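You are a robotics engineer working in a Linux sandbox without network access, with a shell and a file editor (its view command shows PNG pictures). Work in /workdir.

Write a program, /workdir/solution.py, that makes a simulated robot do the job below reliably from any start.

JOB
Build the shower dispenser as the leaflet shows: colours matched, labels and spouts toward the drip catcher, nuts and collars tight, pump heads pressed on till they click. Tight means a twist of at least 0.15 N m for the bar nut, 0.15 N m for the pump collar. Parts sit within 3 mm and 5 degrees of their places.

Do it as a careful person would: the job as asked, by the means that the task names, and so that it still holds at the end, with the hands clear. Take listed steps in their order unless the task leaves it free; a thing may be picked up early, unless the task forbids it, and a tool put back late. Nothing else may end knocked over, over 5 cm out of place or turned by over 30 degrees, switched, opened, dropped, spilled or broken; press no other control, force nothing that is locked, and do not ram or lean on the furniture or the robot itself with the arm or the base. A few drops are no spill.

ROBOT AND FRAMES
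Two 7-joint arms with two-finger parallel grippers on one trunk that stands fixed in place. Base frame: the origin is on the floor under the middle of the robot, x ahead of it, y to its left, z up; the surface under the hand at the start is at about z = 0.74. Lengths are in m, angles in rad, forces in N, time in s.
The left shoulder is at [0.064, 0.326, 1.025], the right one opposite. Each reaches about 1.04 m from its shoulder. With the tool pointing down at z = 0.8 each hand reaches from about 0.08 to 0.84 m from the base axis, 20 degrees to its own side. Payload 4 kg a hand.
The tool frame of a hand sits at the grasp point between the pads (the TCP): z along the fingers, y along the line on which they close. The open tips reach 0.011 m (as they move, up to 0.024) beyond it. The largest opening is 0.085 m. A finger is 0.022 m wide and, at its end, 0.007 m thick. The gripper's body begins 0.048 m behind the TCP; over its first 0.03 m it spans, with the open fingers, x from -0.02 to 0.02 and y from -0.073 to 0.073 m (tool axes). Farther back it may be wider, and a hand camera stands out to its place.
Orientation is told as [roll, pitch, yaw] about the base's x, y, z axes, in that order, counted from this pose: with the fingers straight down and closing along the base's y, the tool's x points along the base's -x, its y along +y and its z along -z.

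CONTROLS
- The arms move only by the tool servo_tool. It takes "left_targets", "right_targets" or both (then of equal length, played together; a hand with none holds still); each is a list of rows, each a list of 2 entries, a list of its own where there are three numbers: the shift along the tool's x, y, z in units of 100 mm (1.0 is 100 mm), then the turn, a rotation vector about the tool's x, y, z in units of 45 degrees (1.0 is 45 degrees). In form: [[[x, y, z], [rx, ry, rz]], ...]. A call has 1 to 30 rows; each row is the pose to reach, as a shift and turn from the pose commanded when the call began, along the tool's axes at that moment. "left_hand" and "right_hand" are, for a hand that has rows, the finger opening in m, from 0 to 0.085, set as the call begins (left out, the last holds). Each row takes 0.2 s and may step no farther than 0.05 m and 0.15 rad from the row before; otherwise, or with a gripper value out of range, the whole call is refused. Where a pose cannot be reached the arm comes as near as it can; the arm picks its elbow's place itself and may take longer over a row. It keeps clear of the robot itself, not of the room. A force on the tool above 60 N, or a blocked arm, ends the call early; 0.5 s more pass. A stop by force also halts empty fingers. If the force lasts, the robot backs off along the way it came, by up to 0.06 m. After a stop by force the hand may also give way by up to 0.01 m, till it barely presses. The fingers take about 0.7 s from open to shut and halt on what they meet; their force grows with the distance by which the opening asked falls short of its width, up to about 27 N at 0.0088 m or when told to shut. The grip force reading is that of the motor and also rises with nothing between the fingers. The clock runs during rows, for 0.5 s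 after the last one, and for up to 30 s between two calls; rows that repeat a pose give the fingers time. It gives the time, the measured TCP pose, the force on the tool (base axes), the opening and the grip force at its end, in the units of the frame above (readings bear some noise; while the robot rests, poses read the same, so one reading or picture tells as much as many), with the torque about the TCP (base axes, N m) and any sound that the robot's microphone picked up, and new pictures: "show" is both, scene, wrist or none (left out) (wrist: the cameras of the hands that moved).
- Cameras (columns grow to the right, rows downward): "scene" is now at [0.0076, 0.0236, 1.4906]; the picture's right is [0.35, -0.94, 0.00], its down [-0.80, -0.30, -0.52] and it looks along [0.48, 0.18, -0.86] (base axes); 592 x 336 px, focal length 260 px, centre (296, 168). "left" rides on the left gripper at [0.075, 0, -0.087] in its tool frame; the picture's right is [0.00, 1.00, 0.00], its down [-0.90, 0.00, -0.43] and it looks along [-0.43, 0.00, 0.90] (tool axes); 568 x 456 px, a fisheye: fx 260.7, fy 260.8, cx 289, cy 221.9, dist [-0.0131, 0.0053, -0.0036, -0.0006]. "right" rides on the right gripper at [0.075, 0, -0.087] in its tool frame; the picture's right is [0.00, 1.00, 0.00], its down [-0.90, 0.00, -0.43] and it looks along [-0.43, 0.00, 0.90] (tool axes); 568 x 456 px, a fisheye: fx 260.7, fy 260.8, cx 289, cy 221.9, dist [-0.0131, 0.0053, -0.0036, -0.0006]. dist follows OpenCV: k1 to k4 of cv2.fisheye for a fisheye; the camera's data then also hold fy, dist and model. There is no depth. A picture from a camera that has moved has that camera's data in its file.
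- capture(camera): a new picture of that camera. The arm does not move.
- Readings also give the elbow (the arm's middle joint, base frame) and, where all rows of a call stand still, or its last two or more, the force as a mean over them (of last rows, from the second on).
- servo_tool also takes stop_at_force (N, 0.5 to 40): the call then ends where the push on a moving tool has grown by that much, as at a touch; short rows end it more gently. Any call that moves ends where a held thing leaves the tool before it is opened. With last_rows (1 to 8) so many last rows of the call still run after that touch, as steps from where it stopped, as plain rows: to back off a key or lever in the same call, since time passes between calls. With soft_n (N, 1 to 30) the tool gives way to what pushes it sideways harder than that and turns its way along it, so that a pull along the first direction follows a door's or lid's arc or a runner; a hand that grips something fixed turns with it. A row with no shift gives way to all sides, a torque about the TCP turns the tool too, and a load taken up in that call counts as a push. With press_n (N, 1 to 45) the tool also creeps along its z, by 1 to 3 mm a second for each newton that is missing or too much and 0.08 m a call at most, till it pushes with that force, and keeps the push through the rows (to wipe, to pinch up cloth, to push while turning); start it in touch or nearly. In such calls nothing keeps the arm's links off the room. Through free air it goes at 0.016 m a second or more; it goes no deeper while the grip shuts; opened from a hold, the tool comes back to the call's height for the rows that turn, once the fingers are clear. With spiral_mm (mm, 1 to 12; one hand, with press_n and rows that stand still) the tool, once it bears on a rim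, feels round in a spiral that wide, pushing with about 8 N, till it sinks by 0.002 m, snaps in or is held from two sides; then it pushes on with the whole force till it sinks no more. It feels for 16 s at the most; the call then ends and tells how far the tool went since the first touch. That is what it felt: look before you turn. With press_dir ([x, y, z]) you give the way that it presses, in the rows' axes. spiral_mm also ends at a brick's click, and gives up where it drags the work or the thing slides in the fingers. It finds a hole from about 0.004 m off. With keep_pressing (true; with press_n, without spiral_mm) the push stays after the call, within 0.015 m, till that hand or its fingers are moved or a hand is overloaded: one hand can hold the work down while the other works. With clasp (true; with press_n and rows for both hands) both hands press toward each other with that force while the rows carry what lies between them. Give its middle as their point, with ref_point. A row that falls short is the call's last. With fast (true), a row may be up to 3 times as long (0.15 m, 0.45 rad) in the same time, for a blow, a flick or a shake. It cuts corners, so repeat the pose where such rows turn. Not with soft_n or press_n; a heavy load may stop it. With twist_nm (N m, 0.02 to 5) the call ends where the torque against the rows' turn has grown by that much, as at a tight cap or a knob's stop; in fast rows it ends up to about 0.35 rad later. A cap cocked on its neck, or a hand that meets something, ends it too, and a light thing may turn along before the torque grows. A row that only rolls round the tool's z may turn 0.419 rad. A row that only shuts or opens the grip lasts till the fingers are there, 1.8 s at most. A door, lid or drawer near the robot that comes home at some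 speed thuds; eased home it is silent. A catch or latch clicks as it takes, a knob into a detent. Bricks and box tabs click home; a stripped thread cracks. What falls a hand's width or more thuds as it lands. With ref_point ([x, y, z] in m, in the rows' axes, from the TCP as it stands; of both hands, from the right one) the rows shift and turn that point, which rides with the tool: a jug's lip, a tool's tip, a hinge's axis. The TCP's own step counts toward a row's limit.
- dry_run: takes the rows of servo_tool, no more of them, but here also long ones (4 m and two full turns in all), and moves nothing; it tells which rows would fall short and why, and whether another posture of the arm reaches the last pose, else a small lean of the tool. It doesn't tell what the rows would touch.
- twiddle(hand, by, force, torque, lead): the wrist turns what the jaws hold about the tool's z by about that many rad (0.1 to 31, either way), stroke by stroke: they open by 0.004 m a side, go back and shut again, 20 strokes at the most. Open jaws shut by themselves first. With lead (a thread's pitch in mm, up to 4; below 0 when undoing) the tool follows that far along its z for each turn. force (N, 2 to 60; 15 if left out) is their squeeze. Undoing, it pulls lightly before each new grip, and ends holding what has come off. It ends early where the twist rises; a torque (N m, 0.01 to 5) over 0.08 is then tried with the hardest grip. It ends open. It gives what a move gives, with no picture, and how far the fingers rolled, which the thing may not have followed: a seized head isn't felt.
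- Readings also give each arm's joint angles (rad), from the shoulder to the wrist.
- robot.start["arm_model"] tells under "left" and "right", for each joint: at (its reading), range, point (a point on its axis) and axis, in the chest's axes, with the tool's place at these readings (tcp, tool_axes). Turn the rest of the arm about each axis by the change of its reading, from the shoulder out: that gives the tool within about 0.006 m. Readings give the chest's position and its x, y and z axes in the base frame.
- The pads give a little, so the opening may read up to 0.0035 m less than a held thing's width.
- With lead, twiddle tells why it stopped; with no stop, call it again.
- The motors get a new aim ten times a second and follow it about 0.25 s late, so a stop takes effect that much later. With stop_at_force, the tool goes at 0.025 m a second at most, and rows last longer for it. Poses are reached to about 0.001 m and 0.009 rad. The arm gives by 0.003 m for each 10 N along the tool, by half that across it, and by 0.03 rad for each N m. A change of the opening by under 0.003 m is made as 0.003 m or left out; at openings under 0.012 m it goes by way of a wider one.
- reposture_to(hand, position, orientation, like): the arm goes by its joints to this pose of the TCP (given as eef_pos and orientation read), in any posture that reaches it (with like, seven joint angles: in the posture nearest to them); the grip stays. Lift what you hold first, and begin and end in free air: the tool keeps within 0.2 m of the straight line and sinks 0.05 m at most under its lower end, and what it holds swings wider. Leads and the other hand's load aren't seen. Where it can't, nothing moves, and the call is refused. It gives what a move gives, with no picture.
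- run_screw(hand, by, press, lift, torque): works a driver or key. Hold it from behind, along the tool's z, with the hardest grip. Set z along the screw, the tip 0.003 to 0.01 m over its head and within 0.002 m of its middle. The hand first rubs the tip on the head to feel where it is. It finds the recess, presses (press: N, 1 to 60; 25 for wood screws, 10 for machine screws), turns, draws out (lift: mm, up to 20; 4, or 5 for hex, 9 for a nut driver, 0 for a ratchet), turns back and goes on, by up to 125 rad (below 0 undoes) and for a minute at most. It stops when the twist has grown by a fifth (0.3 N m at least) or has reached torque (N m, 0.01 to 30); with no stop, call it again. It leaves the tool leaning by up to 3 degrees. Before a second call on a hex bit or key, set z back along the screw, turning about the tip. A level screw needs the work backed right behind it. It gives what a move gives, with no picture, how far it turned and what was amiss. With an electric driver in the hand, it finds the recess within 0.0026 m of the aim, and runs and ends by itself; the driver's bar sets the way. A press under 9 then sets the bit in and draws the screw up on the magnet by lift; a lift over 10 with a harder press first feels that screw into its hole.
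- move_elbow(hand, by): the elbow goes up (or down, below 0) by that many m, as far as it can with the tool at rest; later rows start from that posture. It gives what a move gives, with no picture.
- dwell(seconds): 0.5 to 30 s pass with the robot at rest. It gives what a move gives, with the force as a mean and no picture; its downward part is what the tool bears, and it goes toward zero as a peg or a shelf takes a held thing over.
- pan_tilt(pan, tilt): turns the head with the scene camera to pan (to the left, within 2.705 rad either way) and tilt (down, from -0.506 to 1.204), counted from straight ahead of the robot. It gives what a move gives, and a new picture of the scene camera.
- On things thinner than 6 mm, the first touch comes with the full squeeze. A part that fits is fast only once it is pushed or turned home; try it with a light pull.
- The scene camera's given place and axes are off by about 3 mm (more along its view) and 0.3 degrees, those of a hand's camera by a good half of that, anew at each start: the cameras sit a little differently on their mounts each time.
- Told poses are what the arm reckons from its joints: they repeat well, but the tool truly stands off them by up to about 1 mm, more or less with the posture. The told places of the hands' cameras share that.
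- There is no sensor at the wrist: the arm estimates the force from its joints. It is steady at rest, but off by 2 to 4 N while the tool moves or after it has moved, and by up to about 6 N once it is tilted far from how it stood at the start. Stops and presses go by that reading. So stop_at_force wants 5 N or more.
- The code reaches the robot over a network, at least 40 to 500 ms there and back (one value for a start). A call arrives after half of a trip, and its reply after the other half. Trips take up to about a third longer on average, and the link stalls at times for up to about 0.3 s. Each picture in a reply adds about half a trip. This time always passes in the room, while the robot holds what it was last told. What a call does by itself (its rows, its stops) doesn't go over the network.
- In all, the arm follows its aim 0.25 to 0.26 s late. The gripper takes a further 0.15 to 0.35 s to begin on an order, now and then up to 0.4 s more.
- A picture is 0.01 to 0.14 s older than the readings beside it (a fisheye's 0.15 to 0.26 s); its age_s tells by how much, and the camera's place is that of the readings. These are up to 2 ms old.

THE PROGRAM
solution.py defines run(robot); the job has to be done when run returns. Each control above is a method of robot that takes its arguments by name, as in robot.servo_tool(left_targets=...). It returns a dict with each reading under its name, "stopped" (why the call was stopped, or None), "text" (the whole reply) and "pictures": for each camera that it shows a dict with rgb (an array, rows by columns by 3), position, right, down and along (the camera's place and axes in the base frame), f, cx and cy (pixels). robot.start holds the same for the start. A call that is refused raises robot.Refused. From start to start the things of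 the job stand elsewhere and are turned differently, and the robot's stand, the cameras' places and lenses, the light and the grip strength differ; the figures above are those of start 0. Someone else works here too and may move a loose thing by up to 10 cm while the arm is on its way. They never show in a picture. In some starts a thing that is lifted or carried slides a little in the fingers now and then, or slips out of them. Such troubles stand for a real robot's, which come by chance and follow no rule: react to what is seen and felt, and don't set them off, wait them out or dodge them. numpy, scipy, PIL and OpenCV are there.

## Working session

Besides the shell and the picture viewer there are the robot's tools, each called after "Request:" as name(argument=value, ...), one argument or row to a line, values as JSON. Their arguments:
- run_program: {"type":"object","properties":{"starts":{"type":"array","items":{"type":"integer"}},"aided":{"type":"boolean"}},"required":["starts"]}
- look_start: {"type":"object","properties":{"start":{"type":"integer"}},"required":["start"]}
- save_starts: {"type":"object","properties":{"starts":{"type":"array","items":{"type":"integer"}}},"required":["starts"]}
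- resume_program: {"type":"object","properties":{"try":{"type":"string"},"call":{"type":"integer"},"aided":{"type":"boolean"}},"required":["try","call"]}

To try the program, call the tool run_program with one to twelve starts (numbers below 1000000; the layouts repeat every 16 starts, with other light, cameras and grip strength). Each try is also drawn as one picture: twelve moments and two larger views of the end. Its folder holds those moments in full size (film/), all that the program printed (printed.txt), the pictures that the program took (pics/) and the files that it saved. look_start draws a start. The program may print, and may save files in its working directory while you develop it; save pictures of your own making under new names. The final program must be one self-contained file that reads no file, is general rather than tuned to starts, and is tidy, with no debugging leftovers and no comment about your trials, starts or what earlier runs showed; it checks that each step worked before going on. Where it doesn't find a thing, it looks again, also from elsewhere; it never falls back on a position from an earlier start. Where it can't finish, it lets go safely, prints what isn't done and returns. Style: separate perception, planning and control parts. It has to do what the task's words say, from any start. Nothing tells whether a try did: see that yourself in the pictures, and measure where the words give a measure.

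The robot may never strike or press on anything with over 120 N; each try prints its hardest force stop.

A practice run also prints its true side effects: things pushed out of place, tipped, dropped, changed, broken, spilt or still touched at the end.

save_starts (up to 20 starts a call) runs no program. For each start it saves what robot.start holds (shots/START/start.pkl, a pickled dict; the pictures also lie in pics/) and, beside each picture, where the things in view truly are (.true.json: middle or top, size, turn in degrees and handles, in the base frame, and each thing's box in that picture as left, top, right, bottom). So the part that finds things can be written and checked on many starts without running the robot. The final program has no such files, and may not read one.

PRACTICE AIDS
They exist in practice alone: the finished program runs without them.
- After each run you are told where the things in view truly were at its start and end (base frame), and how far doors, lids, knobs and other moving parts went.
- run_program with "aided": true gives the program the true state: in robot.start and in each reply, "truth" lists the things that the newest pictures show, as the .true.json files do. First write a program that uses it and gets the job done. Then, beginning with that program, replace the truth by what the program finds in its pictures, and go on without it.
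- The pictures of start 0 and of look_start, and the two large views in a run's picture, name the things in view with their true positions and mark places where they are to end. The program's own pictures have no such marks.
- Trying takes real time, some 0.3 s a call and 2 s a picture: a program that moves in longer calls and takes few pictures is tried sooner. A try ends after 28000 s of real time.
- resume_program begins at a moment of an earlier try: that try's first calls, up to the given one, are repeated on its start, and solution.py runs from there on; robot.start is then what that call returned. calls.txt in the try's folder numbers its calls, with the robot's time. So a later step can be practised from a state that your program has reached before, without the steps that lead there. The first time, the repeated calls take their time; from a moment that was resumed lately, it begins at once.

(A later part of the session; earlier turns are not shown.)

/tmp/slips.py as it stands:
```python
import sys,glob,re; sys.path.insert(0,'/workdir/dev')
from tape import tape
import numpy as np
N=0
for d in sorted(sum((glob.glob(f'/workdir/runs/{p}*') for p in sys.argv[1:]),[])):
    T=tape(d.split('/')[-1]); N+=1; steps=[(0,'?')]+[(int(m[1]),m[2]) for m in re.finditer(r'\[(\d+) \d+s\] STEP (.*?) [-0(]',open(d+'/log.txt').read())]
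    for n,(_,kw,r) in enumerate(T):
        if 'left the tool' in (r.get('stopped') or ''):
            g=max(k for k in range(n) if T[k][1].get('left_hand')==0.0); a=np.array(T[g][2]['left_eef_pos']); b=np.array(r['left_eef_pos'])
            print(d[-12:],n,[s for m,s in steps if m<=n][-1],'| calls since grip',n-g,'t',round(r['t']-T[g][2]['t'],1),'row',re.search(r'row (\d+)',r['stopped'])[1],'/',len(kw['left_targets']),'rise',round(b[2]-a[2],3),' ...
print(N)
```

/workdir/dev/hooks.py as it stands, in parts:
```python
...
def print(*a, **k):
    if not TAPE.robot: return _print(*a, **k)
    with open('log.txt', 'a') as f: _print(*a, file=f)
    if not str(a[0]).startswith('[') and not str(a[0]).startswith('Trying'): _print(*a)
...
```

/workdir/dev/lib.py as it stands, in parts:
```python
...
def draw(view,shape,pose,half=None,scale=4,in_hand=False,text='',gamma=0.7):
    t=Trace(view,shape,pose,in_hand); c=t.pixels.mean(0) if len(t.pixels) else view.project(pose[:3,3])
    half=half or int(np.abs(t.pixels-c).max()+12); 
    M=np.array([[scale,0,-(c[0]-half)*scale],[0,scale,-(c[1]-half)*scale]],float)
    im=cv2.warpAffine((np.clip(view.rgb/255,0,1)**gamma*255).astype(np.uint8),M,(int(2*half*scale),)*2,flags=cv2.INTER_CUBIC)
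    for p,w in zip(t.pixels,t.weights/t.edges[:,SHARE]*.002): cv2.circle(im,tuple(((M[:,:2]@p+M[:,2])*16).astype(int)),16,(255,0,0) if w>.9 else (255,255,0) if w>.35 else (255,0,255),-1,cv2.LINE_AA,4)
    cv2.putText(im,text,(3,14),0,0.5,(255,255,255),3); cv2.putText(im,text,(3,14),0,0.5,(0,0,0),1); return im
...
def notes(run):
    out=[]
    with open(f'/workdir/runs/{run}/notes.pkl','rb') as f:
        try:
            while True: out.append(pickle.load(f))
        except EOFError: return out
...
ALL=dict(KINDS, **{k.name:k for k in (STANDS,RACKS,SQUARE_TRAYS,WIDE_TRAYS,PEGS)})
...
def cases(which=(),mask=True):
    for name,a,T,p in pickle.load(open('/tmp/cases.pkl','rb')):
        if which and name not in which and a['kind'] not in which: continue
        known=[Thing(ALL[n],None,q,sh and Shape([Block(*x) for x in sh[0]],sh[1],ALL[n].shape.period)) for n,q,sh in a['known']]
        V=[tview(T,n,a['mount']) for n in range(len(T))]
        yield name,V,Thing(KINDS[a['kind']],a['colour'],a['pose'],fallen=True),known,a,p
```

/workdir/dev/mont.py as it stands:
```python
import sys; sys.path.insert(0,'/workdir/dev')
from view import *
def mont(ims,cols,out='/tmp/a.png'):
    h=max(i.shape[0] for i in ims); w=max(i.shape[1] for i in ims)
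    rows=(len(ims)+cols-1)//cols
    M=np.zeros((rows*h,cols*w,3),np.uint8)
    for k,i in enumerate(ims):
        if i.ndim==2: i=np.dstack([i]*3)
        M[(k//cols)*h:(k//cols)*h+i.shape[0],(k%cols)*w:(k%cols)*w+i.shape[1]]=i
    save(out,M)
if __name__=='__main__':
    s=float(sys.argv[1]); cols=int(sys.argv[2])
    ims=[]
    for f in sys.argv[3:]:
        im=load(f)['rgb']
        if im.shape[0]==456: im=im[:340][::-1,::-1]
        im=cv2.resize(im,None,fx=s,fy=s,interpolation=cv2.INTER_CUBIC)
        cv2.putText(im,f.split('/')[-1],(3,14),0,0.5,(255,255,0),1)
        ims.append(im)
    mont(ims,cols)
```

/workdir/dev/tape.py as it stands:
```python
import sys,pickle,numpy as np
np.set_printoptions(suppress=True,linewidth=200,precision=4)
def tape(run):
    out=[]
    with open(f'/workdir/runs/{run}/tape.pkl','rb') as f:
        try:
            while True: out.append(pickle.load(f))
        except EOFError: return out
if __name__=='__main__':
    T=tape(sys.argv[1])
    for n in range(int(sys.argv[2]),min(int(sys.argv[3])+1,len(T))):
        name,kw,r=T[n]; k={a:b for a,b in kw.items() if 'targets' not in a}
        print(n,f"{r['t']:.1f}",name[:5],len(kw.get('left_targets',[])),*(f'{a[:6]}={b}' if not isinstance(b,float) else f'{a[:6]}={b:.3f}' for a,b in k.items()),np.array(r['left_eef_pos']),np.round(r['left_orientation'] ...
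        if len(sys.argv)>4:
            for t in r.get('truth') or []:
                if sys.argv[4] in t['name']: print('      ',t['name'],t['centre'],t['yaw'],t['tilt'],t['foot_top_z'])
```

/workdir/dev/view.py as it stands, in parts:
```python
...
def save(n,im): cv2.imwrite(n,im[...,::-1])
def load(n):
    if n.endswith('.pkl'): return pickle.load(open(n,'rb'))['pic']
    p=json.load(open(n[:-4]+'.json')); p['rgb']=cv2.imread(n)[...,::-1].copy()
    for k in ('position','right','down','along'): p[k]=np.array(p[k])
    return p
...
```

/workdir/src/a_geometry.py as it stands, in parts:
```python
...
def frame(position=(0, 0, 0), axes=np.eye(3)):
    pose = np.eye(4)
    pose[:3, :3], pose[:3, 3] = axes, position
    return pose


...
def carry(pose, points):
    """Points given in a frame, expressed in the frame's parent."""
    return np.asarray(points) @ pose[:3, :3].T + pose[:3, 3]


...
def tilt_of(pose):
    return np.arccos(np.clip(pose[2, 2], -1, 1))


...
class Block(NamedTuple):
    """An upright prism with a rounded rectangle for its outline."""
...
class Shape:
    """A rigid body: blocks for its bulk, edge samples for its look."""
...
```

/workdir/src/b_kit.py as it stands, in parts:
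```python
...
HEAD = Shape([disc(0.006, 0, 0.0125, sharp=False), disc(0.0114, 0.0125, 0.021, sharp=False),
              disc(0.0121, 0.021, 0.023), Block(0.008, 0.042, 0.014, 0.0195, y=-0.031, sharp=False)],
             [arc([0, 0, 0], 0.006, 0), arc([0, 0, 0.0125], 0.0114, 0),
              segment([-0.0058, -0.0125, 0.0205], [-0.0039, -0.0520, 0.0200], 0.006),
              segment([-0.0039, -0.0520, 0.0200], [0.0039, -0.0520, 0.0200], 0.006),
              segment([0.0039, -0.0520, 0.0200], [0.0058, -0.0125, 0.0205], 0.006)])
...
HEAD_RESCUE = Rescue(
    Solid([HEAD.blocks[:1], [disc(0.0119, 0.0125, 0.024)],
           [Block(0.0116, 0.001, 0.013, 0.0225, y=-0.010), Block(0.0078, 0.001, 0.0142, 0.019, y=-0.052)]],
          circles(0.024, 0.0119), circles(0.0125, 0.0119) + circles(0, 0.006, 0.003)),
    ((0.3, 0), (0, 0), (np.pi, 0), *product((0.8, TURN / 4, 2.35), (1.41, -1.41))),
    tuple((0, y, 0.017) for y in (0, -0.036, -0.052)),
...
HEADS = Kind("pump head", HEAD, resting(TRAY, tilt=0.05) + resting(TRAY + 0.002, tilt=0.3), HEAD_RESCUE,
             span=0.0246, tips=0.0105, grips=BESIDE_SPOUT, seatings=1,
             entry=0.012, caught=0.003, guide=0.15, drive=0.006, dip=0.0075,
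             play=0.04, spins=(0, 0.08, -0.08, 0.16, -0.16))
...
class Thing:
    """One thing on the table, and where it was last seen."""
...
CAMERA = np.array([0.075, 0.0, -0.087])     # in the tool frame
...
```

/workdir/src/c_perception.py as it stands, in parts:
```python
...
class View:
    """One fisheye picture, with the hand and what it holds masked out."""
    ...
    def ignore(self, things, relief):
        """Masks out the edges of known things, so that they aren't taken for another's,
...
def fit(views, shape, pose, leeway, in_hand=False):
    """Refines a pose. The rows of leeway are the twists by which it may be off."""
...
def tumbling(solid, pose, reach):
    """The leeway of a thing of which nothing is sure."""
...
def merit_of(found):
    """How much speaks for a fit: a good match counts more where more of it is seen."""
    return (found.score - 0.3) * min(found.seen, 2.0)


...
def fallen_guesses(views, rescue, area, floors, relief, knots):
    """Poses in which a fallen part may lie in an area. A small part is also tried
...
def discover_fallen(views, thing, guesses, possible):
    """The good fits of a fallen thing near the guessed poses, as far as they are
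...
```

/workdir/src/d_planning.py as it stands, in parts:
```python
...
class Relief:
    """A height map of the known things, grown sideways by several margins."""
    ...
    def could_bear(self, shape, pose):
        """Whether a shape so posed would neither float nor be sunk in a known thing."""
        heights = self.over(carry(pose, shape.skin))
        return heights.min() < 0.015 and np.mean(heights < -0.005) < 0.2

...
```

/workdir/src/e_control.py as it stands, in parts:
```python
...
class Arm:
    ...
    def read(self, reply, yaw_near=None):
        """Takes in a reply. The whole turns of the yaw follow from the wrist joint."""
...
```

View /tmp/a.png

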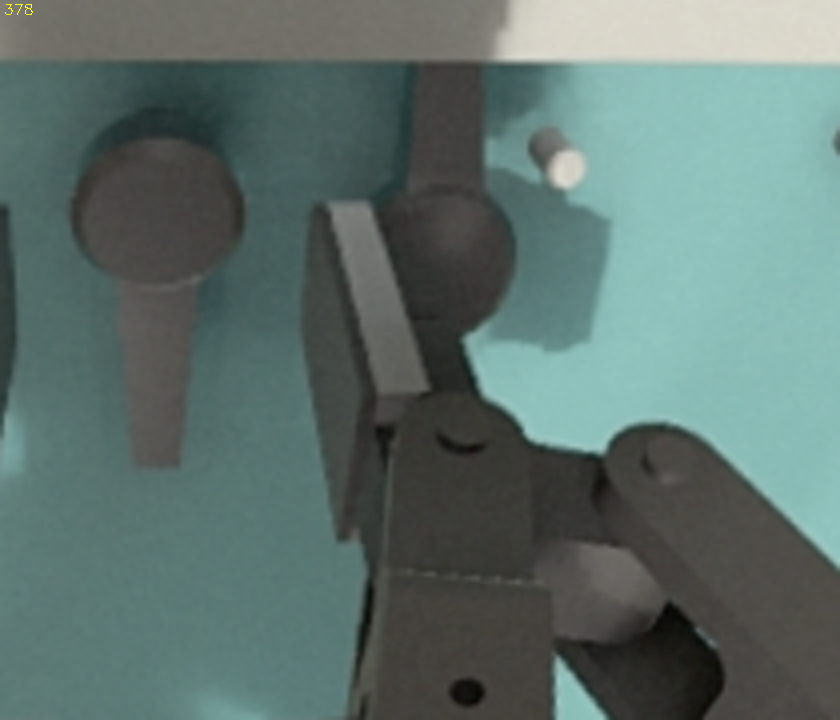

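```bash
cd /workdir; python3 - <<'E'
from PIL import Image, ImageDraw
ids=[472,475,479,483,487,491,495,499,501,504,507,511]
W,H=426,342
m=Image.new('RGB',(W*4,H*3))
for i,k in enumerate(ids):
    a=Image.open(f'runs/035_start161/pics/{k}_left.png').resize((W,H),Image.LANCZOS)
    ImageDraw.Draw(a).text((4,4),str(k),fill='yellow')
    m.paste(a,(W*(i%4),H*(i//4)))
m.save('/tmp/a.png')
E
cat > /tmp/u2.py <<'E'
exec(open('/workdir/dev/lib.py').read())
import json
def pview(run,n,mount,opening=0.0):
    p=json.load(open(f'/workdir/runs/{run}/pics/{n}_left.json')); p={k:(np.array(v) if isinstance(v,list) else v) for k,v in p.items()}
    p['rgb']=cv2.imread(f'/workdir/runs/{run}/pics/{n}_left.png')[...,::-1]
    cam=np.column_stack([p['right'],p['down'],p['along']])
    a=np.arctan2(.43,.90); loc=np.array([[0,1,0],[-np.cos(a),0,-np.sin(a)],[-np.sin(a),0,np.cos(a)]]).T
    R=cam@loc.T
    return View(p,mount,frame(p['position']-R@CAMERA,R),opening)
a=[k for tag,n,k in notes('036_start161') if tag=='search'][0]
known=[Thing(ALL[n],None,p,sh and Shape([Block(*x) for x in sh[0]],sh[1],ALL[n].shape.period)) for n,p,sh in a['known']]
relief=Relief(known)
def possible(pose): return carry(pose,HEAD_RESCUE.solid.middle)[0]<0.75 and relief.could_bear(HEAD,pose)
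def search(ids,area,floors,knots,guesses=()):
    V=[pview('035_start161',n,a['mount']) for n in ids]
    for v in V: v.ignore(known,relief)
    t=Thing(HEADS)
    g=[*guesses,*fallen_guesses(V,HEAD_RESCUE,area,floors,relief,knots)]
    return V,g,discover_fallen(V,t,g,possible)
def told(fs): return [f'{carry(r.pose,HEAD.middle).round(3)} tilt {np.degrees(tilt_of(r.pose)):.0f} score {r.score:.2f} seen {r.seen:.2f} merit {merit_of(r):.2f}' for r in fs]
if __name__=='__main__':
    print(a['low'],a['high'],a['floors'])
    V,g,fs=search([462,463,464,465,466,467,468,469,471],np.array([a['low'],a['high']]),a['floors'],5)
    print(*told(fs),sep='\n')
    for n in (472,487,501): print(n,pview('035_start161',n,a['mount']).eye)
E
dev/py /tmp/u2.py
```

```text
[ 0.2871 -0.0947] [0.6478 0.3196] [0.747, 0.857]
[0.512 0.037 0.751] tilt 90 score 0.48 seen 1.54 merit 0.28
[0.65  0.18  0.752] tilt 93 score 0.43 seen 1.81 merit 0.24
[0.38  0.26  0.759] tilt 50 score 0.44 seen 1.61 merit 0.22
[0.496 0.234 0.756] tilt 16 score 0.44 seen 0.97 merit 0.13
472 [0.5611 0.1529 1.0781]
487 [0.5498 0.0939 0.9147]
501 [0.6444 0.2405 1.0092]
```

View /tmp/a.png

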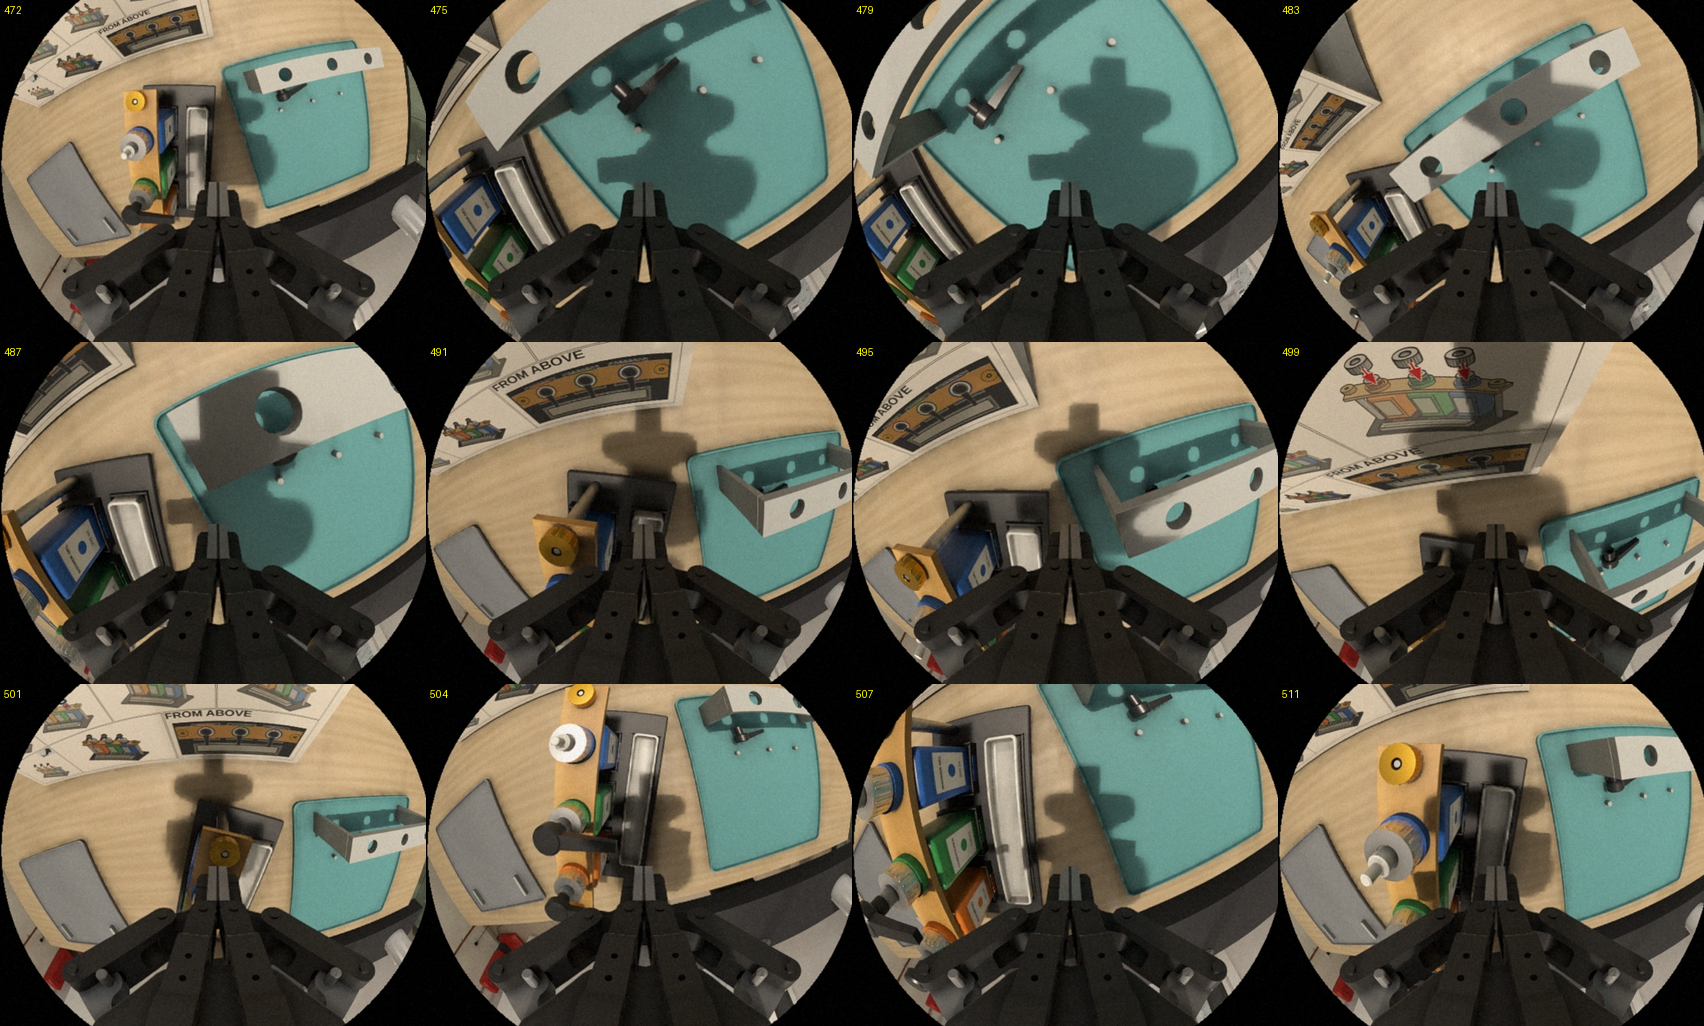

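```bash
cd /workdir; cat > /tmp/u3.py <<'E'
src=open('/tmp/u2.py').read().split("if __name__")[0]; exec(src)
V,g,fs=search([462,463,464,465,466,467,468,469,471,472],np.array([(0.287,-0.13),(0.648,0.29)]),a['floors'],5)
print(*told(fs),sep='\n')
pose=fs[0].pose; middle=carry(pose,HEAD.middle); size=HEAD_RESCUE.solid.radius
foot=carry(pose,HEAD.hull)[:,2].min()
nearby=[frame((x,y,0))@pose for x,y in product((0,-0.006,0.006),repeat=2)]
V,g,fs=search([475,479,483,487],(middle-0.03-size,middle+0.03+size),[foot],2,nearby)
print(*told(fs),sep='\n')
S=HEAD_RESCUE.solid
for v in V: f=fit([v],S,fs[0].pose,tumbling(S,fs[0].pose,0.0002)); print(v.eye,round(f.score,2),round(f.seen,2))
ims=[cv2.resize(draw(v,S,fs[0].pose,half=60,scale=6),(640,640)) for v in V[:2]]+[cv2.resize(draw(v,S,pose,half=60,scale=6),(640,640)) for v in V[:2]]
cv2.imwrite('/tmp/a.png',np.vstack([np.hstack(ims[:2]),np.hstack(ims[2:])])[...,::-1])
E
dev/py /tmp/u3.py
```

```text
[0.512 0.037 0.753] tilt 90 score 0.47 seen 1.54 merit 0.26
[0.645 0.183 0.747] tilt 15 score 0.44 seen 1.68 merit 0.24
[0.382 0.26  0.756] tilt 47 score 0.41 seen 1.50 merit 0.16
[0.512 0.037 0.753] tilt 90 score 0.41 seen 1.51 merit 0.17
[0.5126 0.038  0.9157] 0.49 1.51
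[ 0.4771 -0.018   0.9153] 0.52 1.48
[0.5684 0.0011 0.9712] 0.28 0.83
[0.5498 0.0939 0.9147] 0.25 0.82
```

View /tmp/a.png

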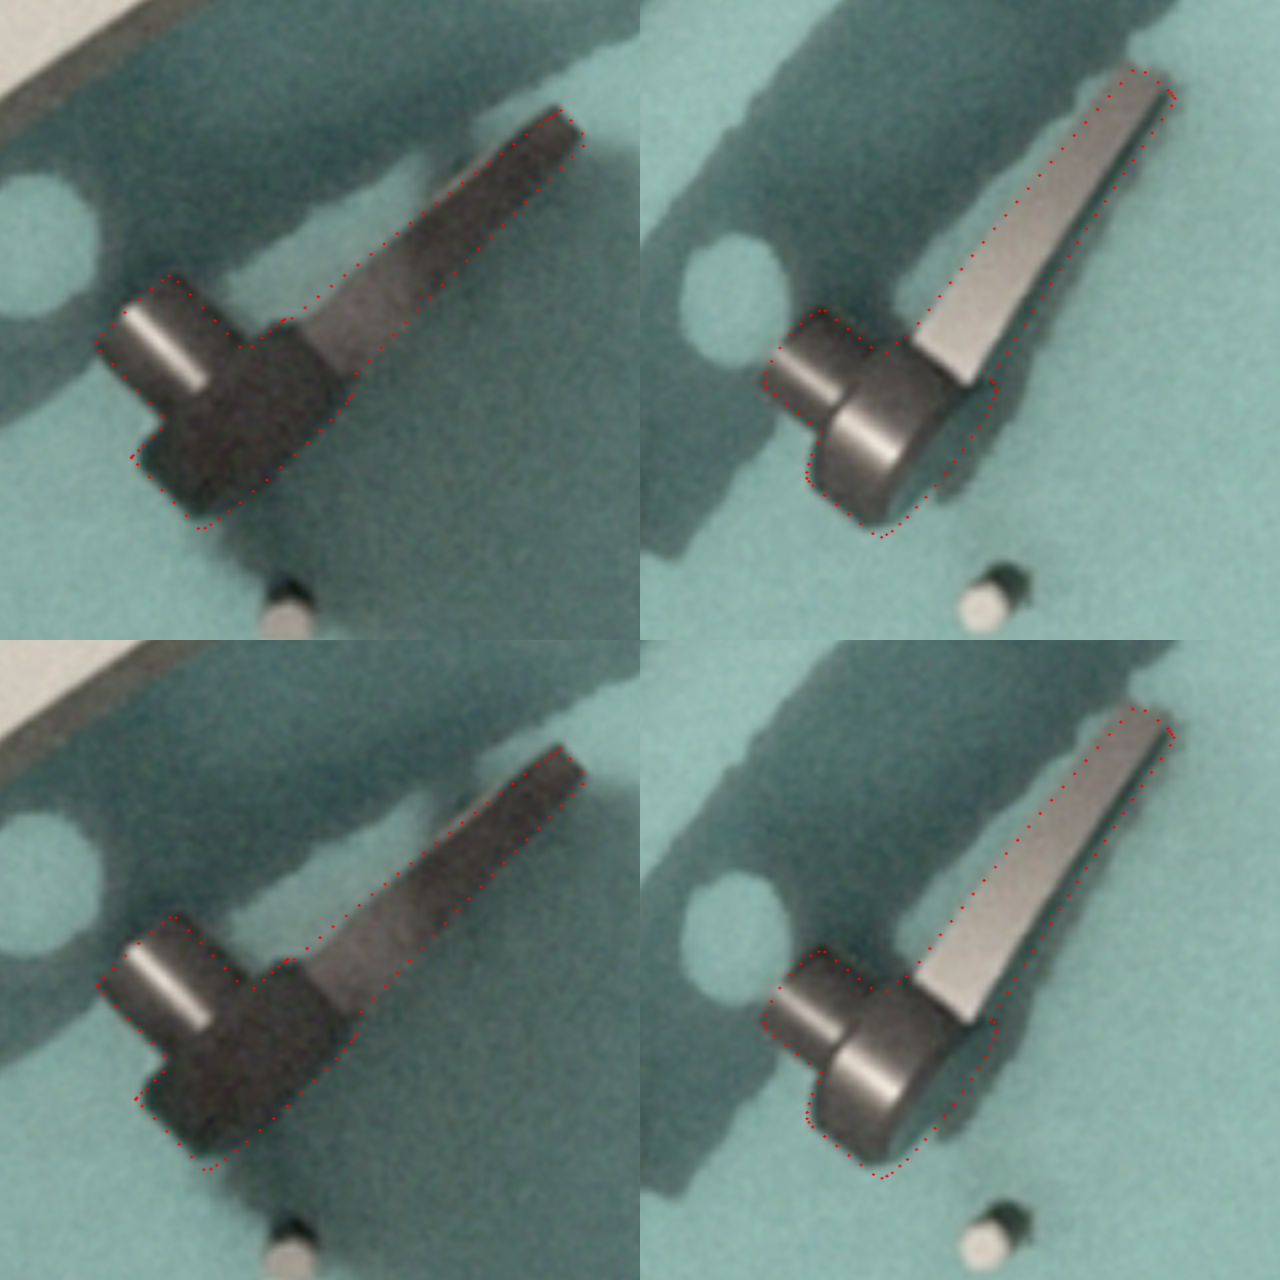

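```bash
cd /workdir; python3 /tmp/slips.py 029 031 032 033 034 036 2>&1 | cut -c1-200 | tail -40; cat src/a_geometry.py
```

```text
029_start101 109 bar | calls since grip 2 t 3.4 row 5 / 13 rise 0.135 across 0.156 thud
029_start105 149 nut | calls since grip 1 t 2.0 row 4 / 4 rise 0.146 across 0.0 thud
029_start108 555 pump head | calls since grip 2 t 3.8 row 2 / 14 rise 0.149 across 0.008 thud
029_start109 33 drip catcher | calls since grip 1 t 1.7 row 4 / 4 rise 0.146 across 0.002 
029_start109 66 drip catcher | calls since grip 1 t 2.0 row 4 / 4 rise 0.13 across 0.0 
029_start109 177 bar | calls since grip 1 t 1.6 row 4 / 4 rise 0.104 across 0.001 
029_start111 73 green flask | calls since grip 2 t 4.6 row 10 / 14 rise 0.146 across 0.381 thud
029_start111 216 bar | calls since grip 1 t 2.0 row 4 / 4 rise 0.121 across 0.0 
031_start112 113 bar | calls since grip 2 t 4.1 row 8 / 12 rise 0.134 across 0.288 
031_start112 150 nut | calls since grip 1 t 1.8 row 4 / 4 rise 0.146 across 0.0 
031_start118 33 drip catcher | calls since grip 1 t 2.1 row 4 / 4 rise 0.146 across 0.0 
031_start118 107 green flask | calls since grip 1 t 1.9 row 4 / 4 rise 0.149 across 0.001 
031_start118 168 bar | calls since grip 3 t 7.5 row 5 / 5 rise 0.149 across 0.297 
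031_start118 338 pump core | calls since grip 2 t 4.5 row 9 / 13 rise 0.146 across 0.35 thud
032_start118 193 green ring | calls since grip 2 t 4.6 row 5 / 12 rise 0.147 across 0.154 thud
032_start130 76 green flask | calls since grip 2 t 4.5 row 9 / 14 rise 0.146 across 0.352 
032_start130 163 bar | calls since grip 2 t 7.8 row 27 / 27 rise 0.134 across 0.253 thud
032_start131 73 green flask | calls since grip 2 t 6.3 row 19 / 20 rise 0.146 across 0.202 thud
032_start131 164 bar | calls since grip 2 t 4.4 row 9 / 12 rise 0.134 across 0.316 
032_start136 109 bar | calls since grip 1 t 2.1 row 4 / 4 rise 0.128 across 0.001 
032_start136 133 bar | calls since grip 1 t 2.2 row 4 / 4 rise 0.136 across 0.001 thud
032_start136 196 nut | calls since grip 1 t 2.2 row 4 / 4 rise 0.129 across 0.001 
032_start139 112 bar | calls since grip 1 t 2.2 row 4 / 4 rise 0.136 across 0.0 thud
032_start139 113 bar | calls since grip 2 t 3.3 row 1 / 13 rise 0.139 across 0.005 
032_start139 360 collar | calls since grip 2 t 4.1 row 8 / 12 rise 0.178 across 0.294 thud
033_start139 33 drip catcher | calls since grip 1 t 2.0 row 4 / 4 rise 0.148 across 0.001 
033_start139 421 pump head | calls since grip 1 t 1.7 row 4 / 4 rise 0.12 across 0.0 
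033_start141 157 nut | calls since grip 1 t 2.1 row 4 / 4 rise 0.146 across 0.001 
034_start136 109 bar | calls since grip 1 t 2.1 row 4 / 4 rise 0.136 across 0.0 
034_start150 98 blue flask | calls since grip 2 t 4.7 row 11 / 15 rise 0.149 across 0.238 thud
034_start150 159 nut | calls since grip 2 t 4.6 row 11 / 14 rise 0.146 across 0.42 thud
034_start157 94 blue flask | calls since grip 2 t 5.6 row 14 / 26 rise 0.146 across 0.1 thud
036_start161 418 pump head | calls since grip 2 t 4.5 row 7 / 11 rise 0.146 across 0.198 thud
62
"""Builds the shower dispenser with the left arm, guided by its hand camera.

Sections: geometry, the kit, perception, planning, control, the job.
Lengths are in m, angles in rad, forces in N; poses are 4 x 4 matrices.
"""
from contextlib import suppress
from dataclasses import dataclass
from functools import cached_property, lru_cache
from itertools import product
from typing import NamedTuple

import cv2
import numpy as np
from scipy.fft import fft2, ifft2
from scipy.optimize import least_squares
from scipy.spatial.transform import Rotation

# =============================================================================
# Geometry
# =============================================================================

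UP = np.array([0.0, 0.0, 1.0])
FINGERS_DOWN = np.diag([-1.0, 1.0, -1.0])
TURN = 2 * np.pi


def wrap(angle, period=TURN):
    return (angle + period / 2) % period - period / 2


def heading(yaw):
    return np.array([np.cos(yaw), np.sin(yaw), 0.0])


def bearing(vector):
    return np.arctan2(vector[1], vector[0])


def turned(rotation_vector):
    return Rotation.from_rotvec(rotation_vector).as_matrix()


def turn_of(matrix):
    return Rotation.from_matrix(matrix).as_rotvec()


def frame(position=(0, 0, 0), axes=np.eye(3)):
    pose = np.eye(4)
    pose[:3, :3], pose[:3, 3] = axes, position
    return pose


def upright(position, yaw=0.0):
    return frame(position, turned(UP * yaw))


def inverse(pose):
    return np.linalg.inv(pose)


def carry(pose, points):
    """Points given in a frame, expressed in the frame's parent."""
    return np.asarray(points) @ pose[:3, :3].T + pose[:3, 3]


def nudged(pose, twist):
    """The pose shifted by twist[:3] and turned about its origin by twist[3:]."""
    return frame(pose[:3, 3] + twist[:3], turned(twist[3:]) @ pose[:3, :3])


def yaw_of(pose):
    return bearing(pose[:3, 0])


def tilt_of(pose):
    return np.arccos(np.clip(pose[2, 2], -1, 1))


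def at_height(point, z):
    return np.array([point[0], point[1], z])


def spacing(a, b):
    """Horizontal distance between two points."""
    return np.hypot(a[0] - b[0], a[1] - b[1])


class Hand(NamedTuple):
    """A pose of the tool. Yaw is counted on through whole turns; a positive
    pitch leans the wrist away from the camera's side, about the closing axis."""
    position: np.ndarray
    yaw: float
    pitch: float = 0.0
    roll: float = 0.0

    @property
    def pose(self):
        axes = Rotation.from_euler("xyz", [self.roll, self.pitch, self.yaw]).as_matrix()
        return frame(self.position, axes @ FINGERS_DOWN)

    def at(self, position):
        return self._replace(position=np.asarray(position, float))

    def raised(self, by):
        return self.at(self.position + UP * by)

    def at_height(self, z):
        return self.at(at_height(self.position, z))


def hand_of(pose, yaw_near):
    axes = pose[:3, :3] @ FINGERS_DOWN
    pitch, roll = -np.arcsin(np.clip(axes[2, 0], -1, 1)), np.arctan2(axes[2, 1], axes[2, 2])
    return Hand(pose[:3, 3], yaw_near + wrap(yaw_of(axes) - yaw_near), pitch, roll)


class Block(NamedTuple):
    """An upright prism with a rounded rectangle for its outline."""
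    length: float
    width: float
    bottom: float
    top: float
    corner: float = 0.0
    x: float = 0.0
    y: float = 0.0
    holes: tuple = ()       # (offset along x, radius) of round holes through it
    sharp: bool = True      # whether its edges show well in a picture

    def shifted(self, by):
        return self._replace(x=self.x + by[0], y=self.y + by[1],
                             bottom=self.bottom + by[2], top=self.top + by[2])

    def margin(self, points):
        """How far outside the outline the points lie, seen from above."""
        x, y = points[..., 0] - self.x, points[..., 1] - self.y
        a = np.abs(x) - self.length / 2 + self.corner
        b = np.abs(y) - self.width / 2 + self.corner
        side = (np.hypot(np.maximum(a, 0), np.maximum(b, 0))
                + np.minimum(np.maximum(a, b), 0) - self.corner)
        for offset, radius in self.holes:
            side = np.maximum(side, radius - np.hypot(x - offset, y))
        return side

    def skin(self, pitch=0.006):
        """Points spread over the block's surface."""
        sizes = np.array([self.length, self.width, self.top - self.bottom])
        axes = [np.linspace(-size / 2, size / 2, 2 + int(size / pitch)) for size in sizes]
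        grid = np.stack(np.meshgrid(*axes), -1).reshape(-1, 3)
        points = grid + (self.x, self.y, (self.bottom + self.top) / 2)
        margin = self.margin(points)
        outer = (margin > -pitch) | np.isclose(np.abs(grid[:, 2]), sizes[2] / 2)
        return np.vstack([points[outer & (margin < 0.001)], self.corners(2 + len(axes[2]) // 3)])

    def corners(self, levels=2):
        """Points whose hull is the block, with round corners as polygons."""
        angles = (np.arange(16) + 0.5) * TURN / 16
        c, s = np.cos(angles), np.sin(angles)
        x = self.x + np.sign(c) * (self.length / 2 - self.corner) + c * self.corner
        y = self.y + np.sign(s) * (self.width / 2 - self.corner) + s * self.corner
        heights = np.linspace(self.bottom, self.top, levels)
        return np.unique([(a, b, z) for a, b in zip(x, y) for z in heights], axis=0)

    def rim(self):
        """Edge samples round the top face and its holes."""
        a, b = self.length / 2 - self.corner, self.width / 2 - self.corner
        wall, pieces = self.top - self.bottom, []
        for k, (sx, sy) in enumerate(((1, 1), (-1, 1), (-1, -1), (1, -1))):
            centre = np.array([self.x + sx * a, self.y + sy * b, self.top])
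            start = centre + self.corner * heading((k + 1) * TURN / 4)
            side = 2 * (b if k % 2 else a) * heading((k + 2) * TURN / 4)
            pieces += [arc(centre, self.corner, wall, k * TURN / 4, TURN / 4),
                       segment(start, start + side, wall)]
        for offset, radius in self.holes:
            hole = arc([self.x + offset, self.y, self.top], radius, wall)
            hole[:, OUTWARD] *= -1
            pieces.append(hole)
        return np.vstack(pieces)


def disc(radius, bottom, top, bore=0.0, **more):
    return Block(2 * radius, 2 * radius, bottom, top, radius,
                 holes=((0.0, bore),) if bore else (), **more)


# An edge sample is a row: its point, the edge's direction, the direction away
# from the material, the height of the wall under it, the length it stands for.
POINT, ALONG, OUTWARD, WALL, SHARE = slice(0, 3), slice(3, 6), slice(6, 9), 9, 10


def arc(centre, radius, wall, start=0.0, sweep=TURN):
    count = int(np.ceil(radius * sweep / 0.0015))
    angles = start + (np.arange(count) + 0.5) * sweep / max(count, 1)
    rows = [[*(centre + radius * heading(a)), *heading(a + TURN / 4), *heading(a),
             wall, radius * sweep / count] for a in angles]
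    return np.reshape(rows, (-1, 11))


def circles(z, *radii):
    return [arc([0, 0, z], radius, 0) for radius in radii]


def segment(start, end, wall):
    """A straight edge with the material on its left."""
    run = np.subtract(end, start)
    length = np.linalg.norm(run)
    count = int(np.ceil(length / (0.002 if length < 0.06 else 0.004) - 1e-6))
    rows = [[*(start + run * (k + 0.5) / count), *run / length,
             *heading(bearing(run) - TURN / 4), wall, length / count] for k in range(count)]
    return np.reshape(rows, (-1, 11))


def flanks(x, y, bottom, top):
    """The two upright edges of an outline seen from the side of +x."""
    return np.vstack([segment([x, side * y, bottom], [x, side * y, top], 0) for side in (-1, 1)])


class Shape:
    """A rigid body: blocks for its bulk, edge samples for its look."""

    def __init__(self, blocks, edges=(), period=TURN):
        self.blocks = list(blocks)
        self.period = period    # the turn after which it looks the same; 0 if round
        self.top = max(block.top for block in self.blocks)
        self.hull = np.vstack([block.corners() for block in self.blocks])
        self.middle = (self.hull.min(axis=0) + self.hull.max(axis=0)) / 2
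        self.radius = np.hypot(*self.hull[:, :2].T).max()
        self.drawn = list(edges)
        self.edges = np.vstack([np.zeros((0, 11)), *self.drawn,
                                *(block.rim() for block in self.blocks if block.sharp)])
        self.edge_length = self.edges[:, SHARE].sum()

    def with_parts(self, parts):
        """This shape together with others, given as (shape, offset)."""
        blocks, edges = list(self.blocks), list(self.drawn)
        for shape, offset in parts:
            blocks += [block.shifted(offset) for block in shape.blocks]
            edges += [rows + np.r_[offset, np.zeros(8)] for rows in shape.drawn]
        return Shape(blocks, edges, self.period)

    def showing(self, *edges):
        """The same bulk with other edge samples."""
        return Shape([block._replace(sharp=False) for block in self.blocks], edges, self.period)

    @cached_property
    def skin(self):
        return np.vstack([block.skin() for block in self.blocks])

    @cached_property
    def outlined(self):
        """The same shape with every edge counted, also the faint ones."""
        return Shape([block._replace(sharp=True) for block in self.blocks], self.drawn)

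    def look(self, eye, close=False):
        """The edge samples that an eye above can see, and how clearly each shows.
        Seen close up, the feet of the walls show well too."""
        edges, sight = self.edges, eye - self.edges[:, POINT]
        feet = edges - np.outer(edges[:, WALL], np.r_[UP, np.zeros(8)])
        walled = np.sum(sight * edges[:, OUTWARD], axis=1) > 0
        normals = np.cross(sight, edges[:, ALONG])
        subtended = (walled * edges[:, WALL] * np.abs(normals[:, 2])
                     / np.linalg.norm(normals, axis=1) / np.linalg.norm(sight, axis=1))
        weights = np.r_[np.where(subtended > 0.002, 0.4, 1.0),
                        (subtended > 0.011) * (1.0 if close else 0.3 * (edges[:, WALL] < 0.02))]
        edges, shown = np.vstack([edges, feet]), weights > 0
        shown[shown] = self.shows(edges[shown, POINT], eye)
        return edges[shown], weights[shown]

    def shows(self, points, eye):
        """Which points of its surface the shape leaves in sight of an eye above."""
        rays = (eye - points) / np.maximum(eye[2] - points[:, 2:], 0.001)
        shown = np.ones(len(points), bool)
        for block in self.blocks:
            low = np.maximum(block.bottom - points[:, 2], 0.0005)
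            high = block.top - points[:, 2]
            under = np.flatnonzero(shown & (high > low))
            rises = np.linspace(low[under], high[under], 2 + int((block.top - block.bottom) / 0.008))
            on_the_way = points[under] + rises[..., None] * rays[under]
            shown[under] = block.margin(on_the_way).min(axis=0) > -0.0002
        return shown


def basin(length, width, depth, corner, wall=0.003):
    """An open box."""
    blocks = [Block(length, width, 0, wall, corner, sharp=False)]
    for side in (-0.5, 0.5):
        blocks += [Block(wall, width - corner, 0, depth, x=side * (length - wall), sharp=False),
                   Block(length - corner, wall, 0, depth, y=side * (width - wall), sharp=False)]
    return Shape(blocks, [Block(length, width, 0, depth, corner).rim()],
                 TURN / 4 if length == width else np.pi)


class Solid:
    """How a body looks from any side: the outline of its convex lumps, each the
    hull of some blocks, the rims on the faces that look up and down, and those
    that show only from straight below. A wall that hangs under a rim, told by a
    height below 0, shows only where it faces the eye."""

    def __init__(self, lumps, upper=(), lower=(), period=TURN, sunken=()):
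        self.lumps = [np.vstack([block.corners() for block in lump]) for lump in lumps]
        self.rims = [(side, steep, rim) for side, steep, rims
                     in ((1, 0.2, upper), (-1, 0.2, lower), (-1, 0.8, sunken)) for rim in rims]
        self.period, self.hull = period, np.vstack(self.lumps)
        self.middle = (self.hull.min(axis=0) + self.hull.max(axis=0)) / 2
        self.radius = np.linalg.norm(self.hull - self.middle, axis=1).max()
        self.edge_length = 4 * self.radius

    def look(self, eye, close=False):
        """The edge samples that an eye can see, and how clearly each shows."""
        axes = np.linalg.svd([self.middle - eye])[2]

        def flat(points):
            depth, *across = axes @ (points - eye).T
            return (across / depth).T

        def covered(points, lumps):
            inside = np.zeros(len(points), bool)
            for corners in (flat(outlines[k]) for k in lumps):
                sides, rays = np.roll(corners, -1, axis=0) - corners, flat(points)[:, None] - corners
                inside |= np.all(sides[:, 0] * rays[..., 1] > sides[:, 1] * rays[..., 0], axis=1)
            return inside

        outlines = [lump[cv2.convexHull(flat(lump).astype(np.float32), returnPoints=False)[:, 0]]
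                    for lump in self.lumps]
        every, pieces = range(len(outlines)), []
        for k, outline in enumerate(outlines):
            edges = polygon(outline)
            pieces.append((edges[~covered(edges[:, POINT], set(every) - {k})], 1.0))
        for side, steep, rim in self.rims:
            sight = (eye - rim[0, POINT]) / np.linalg.norm(eye - self.middle)
            if side * sight[2] > steep:
                nearer = [k for k in every if np.min(side * (self.lumps[k][:, 2] - rim[0, 2])) > -1e-4]
                facing = (rim[:, WALL] >= 0) | (rim[:, OUTWARD] @ sight > 0.15)
                pieces.append((rim[facing & ~covered(rim[:, POINT], nearer)], 0.7))
        return (np.vstack([edges for edges, _ in pieces]),
                np.concatenate([np.full(len(edges), weight) for edges, weight in pieces]))


def polygon(corners):
    """Edge samples all round a polygon in space."""
    runs = np.roll(corners, -1, axis=0) - corners
    lengths = np.linalg.norm(runs, axis=1)
    ends, count = np.cumsum(lengths), int(np.clip(lengths.sum() / 0.002, 8, 150))
    marks = (np.arange(count) + 0.5) * ends[-1] / count
    side = np.searchsorted(ends, marks)
    rows = np.zeros((count, 11))
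    rows[:, ALONG], rows[:, SHARE] = runs[side] / lengths[side, None], ends[-1] / count
    rows[:, POINT] = corners[side] + rows[:, ALONG] * (marks - (ends - lengths)[side])[:, None]
    return rows
```

```bash
cd /workdir; ls -t /tmp/t*.py | head -30 | tr '\n' ' '; grep -l cases.pkl /tmp/*.py dev/*.py; cat dev/extra.py 2>/dev/null; ls dev old; python3 - <<'E'
import pickle
for name,a,T,p in pickle.load(open('/tmp/cases.pkl','rb')): print(name,a['kind'],len(T),p)
E
```

```text
/tmp/t74.py /tmp/t73.py /tmp/t72.py /tmp/t71.py /tmp/t70.py /tmp/t68.py /tmp/t67.py /tmp/t64.py /tmp/t66.py /tmp/t65.py /tmp/t63.py /tmp/t62.py /tmp/t61.py /tmp/t60.py /tmp/t50.py /tmp/t59.py /tmp/t58.py /tmp/t57.py /tmp/t56.py /tmp/t55.py /tmp/t54.py /tmp/t53.py /tmp/t52.py /tmp/t51.py /tmp/t47.py /tmp/t46.py /tmp/t7.py /tmp/t45.py /tmp/t44.py /tmp/t43.py /tmp/inv1.py
/tmp/inv_cases.py
/tmp/mk.py
dev/lib.py
dev:
base.py
build
cal.pkl
cal0.py
extra_drops.py
extra_inject.py
hooks.py
inhand.pkl
lib.py
lint.py
mont.py
py
replay.py
rs
show.py
sub.py
sum.py
t_offsets.py
t_survey.py
tape.py
view.py

old:
final_035.py
src1
src2
src3
src4
src5
src6
src7
src8
src9
56:358 pump core 9 (0.432, 0.122)
57:385 pump core 9 (0.375, 0.339)
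57:551 pump core 9 (0.515, 0.14)
63:357 pump core 9 (0.612, 0.069)
63:498 pump core 9 (0.612, 0.069)
56:514 pump core 9 (0.355, 0.068)
56:527 pump core 4 (0.355, 0.068)
56:802 pump head 9 (0.45, 0.315)
56:140 nut 9 (0.41, 0.087)
56:153 nut 4 (0.41, 0.087)
56:166 nut 9 (0.41, 0.087)
57:683 collar 9 (0.419, 0.249)
63:613 collar 9 (0.493, 0.126)
63:635 collar 9 (0.493, 0.126)
48:462 collar 9 None
48:715 collar 39 (0.243, -0.146)
48:730 collar 4 (0.243, -0.146)
48:870 pump head 9 (0.348, 0.106)
48:885 pump head 4 (0.348, 0.106)
48:915 pump head 4 (0.51, 0.6)
48:938 pump head 4 (0.51, 0.6)
48:971 pump head 9 (0.51, 0.6)
48:341 pump core 9 None
48:348 pump core 4 None
48:401 pump core 9 (0.546, -0.049)
48:405 pump core 4 (0.546, -0.049)
48:1148 pump head 9 None
48:1163 pump head 4 None
56:373 pump core 4 None
63:372 pump core 4 None
56:241 ring 9 (0.373, 0.158)
57:182 nut 9 (0.395, 0.055)
57:197 nut 4 (0.395, 0.055)
48:139 nut 9 (0.336, 0.054)
63:806 collar 4 (0.52, 0.47)
63:865 collar 4 (0.518, 0.47)
63:923 collar 4 (0.52, 0.468)
48:788 collar 4 (0.459, 0.604)
63:695 collar 4 (0.556, 0.576)
56:170 nut 4 None
57:687 collar 4 None
63:639 collar 4 None
```

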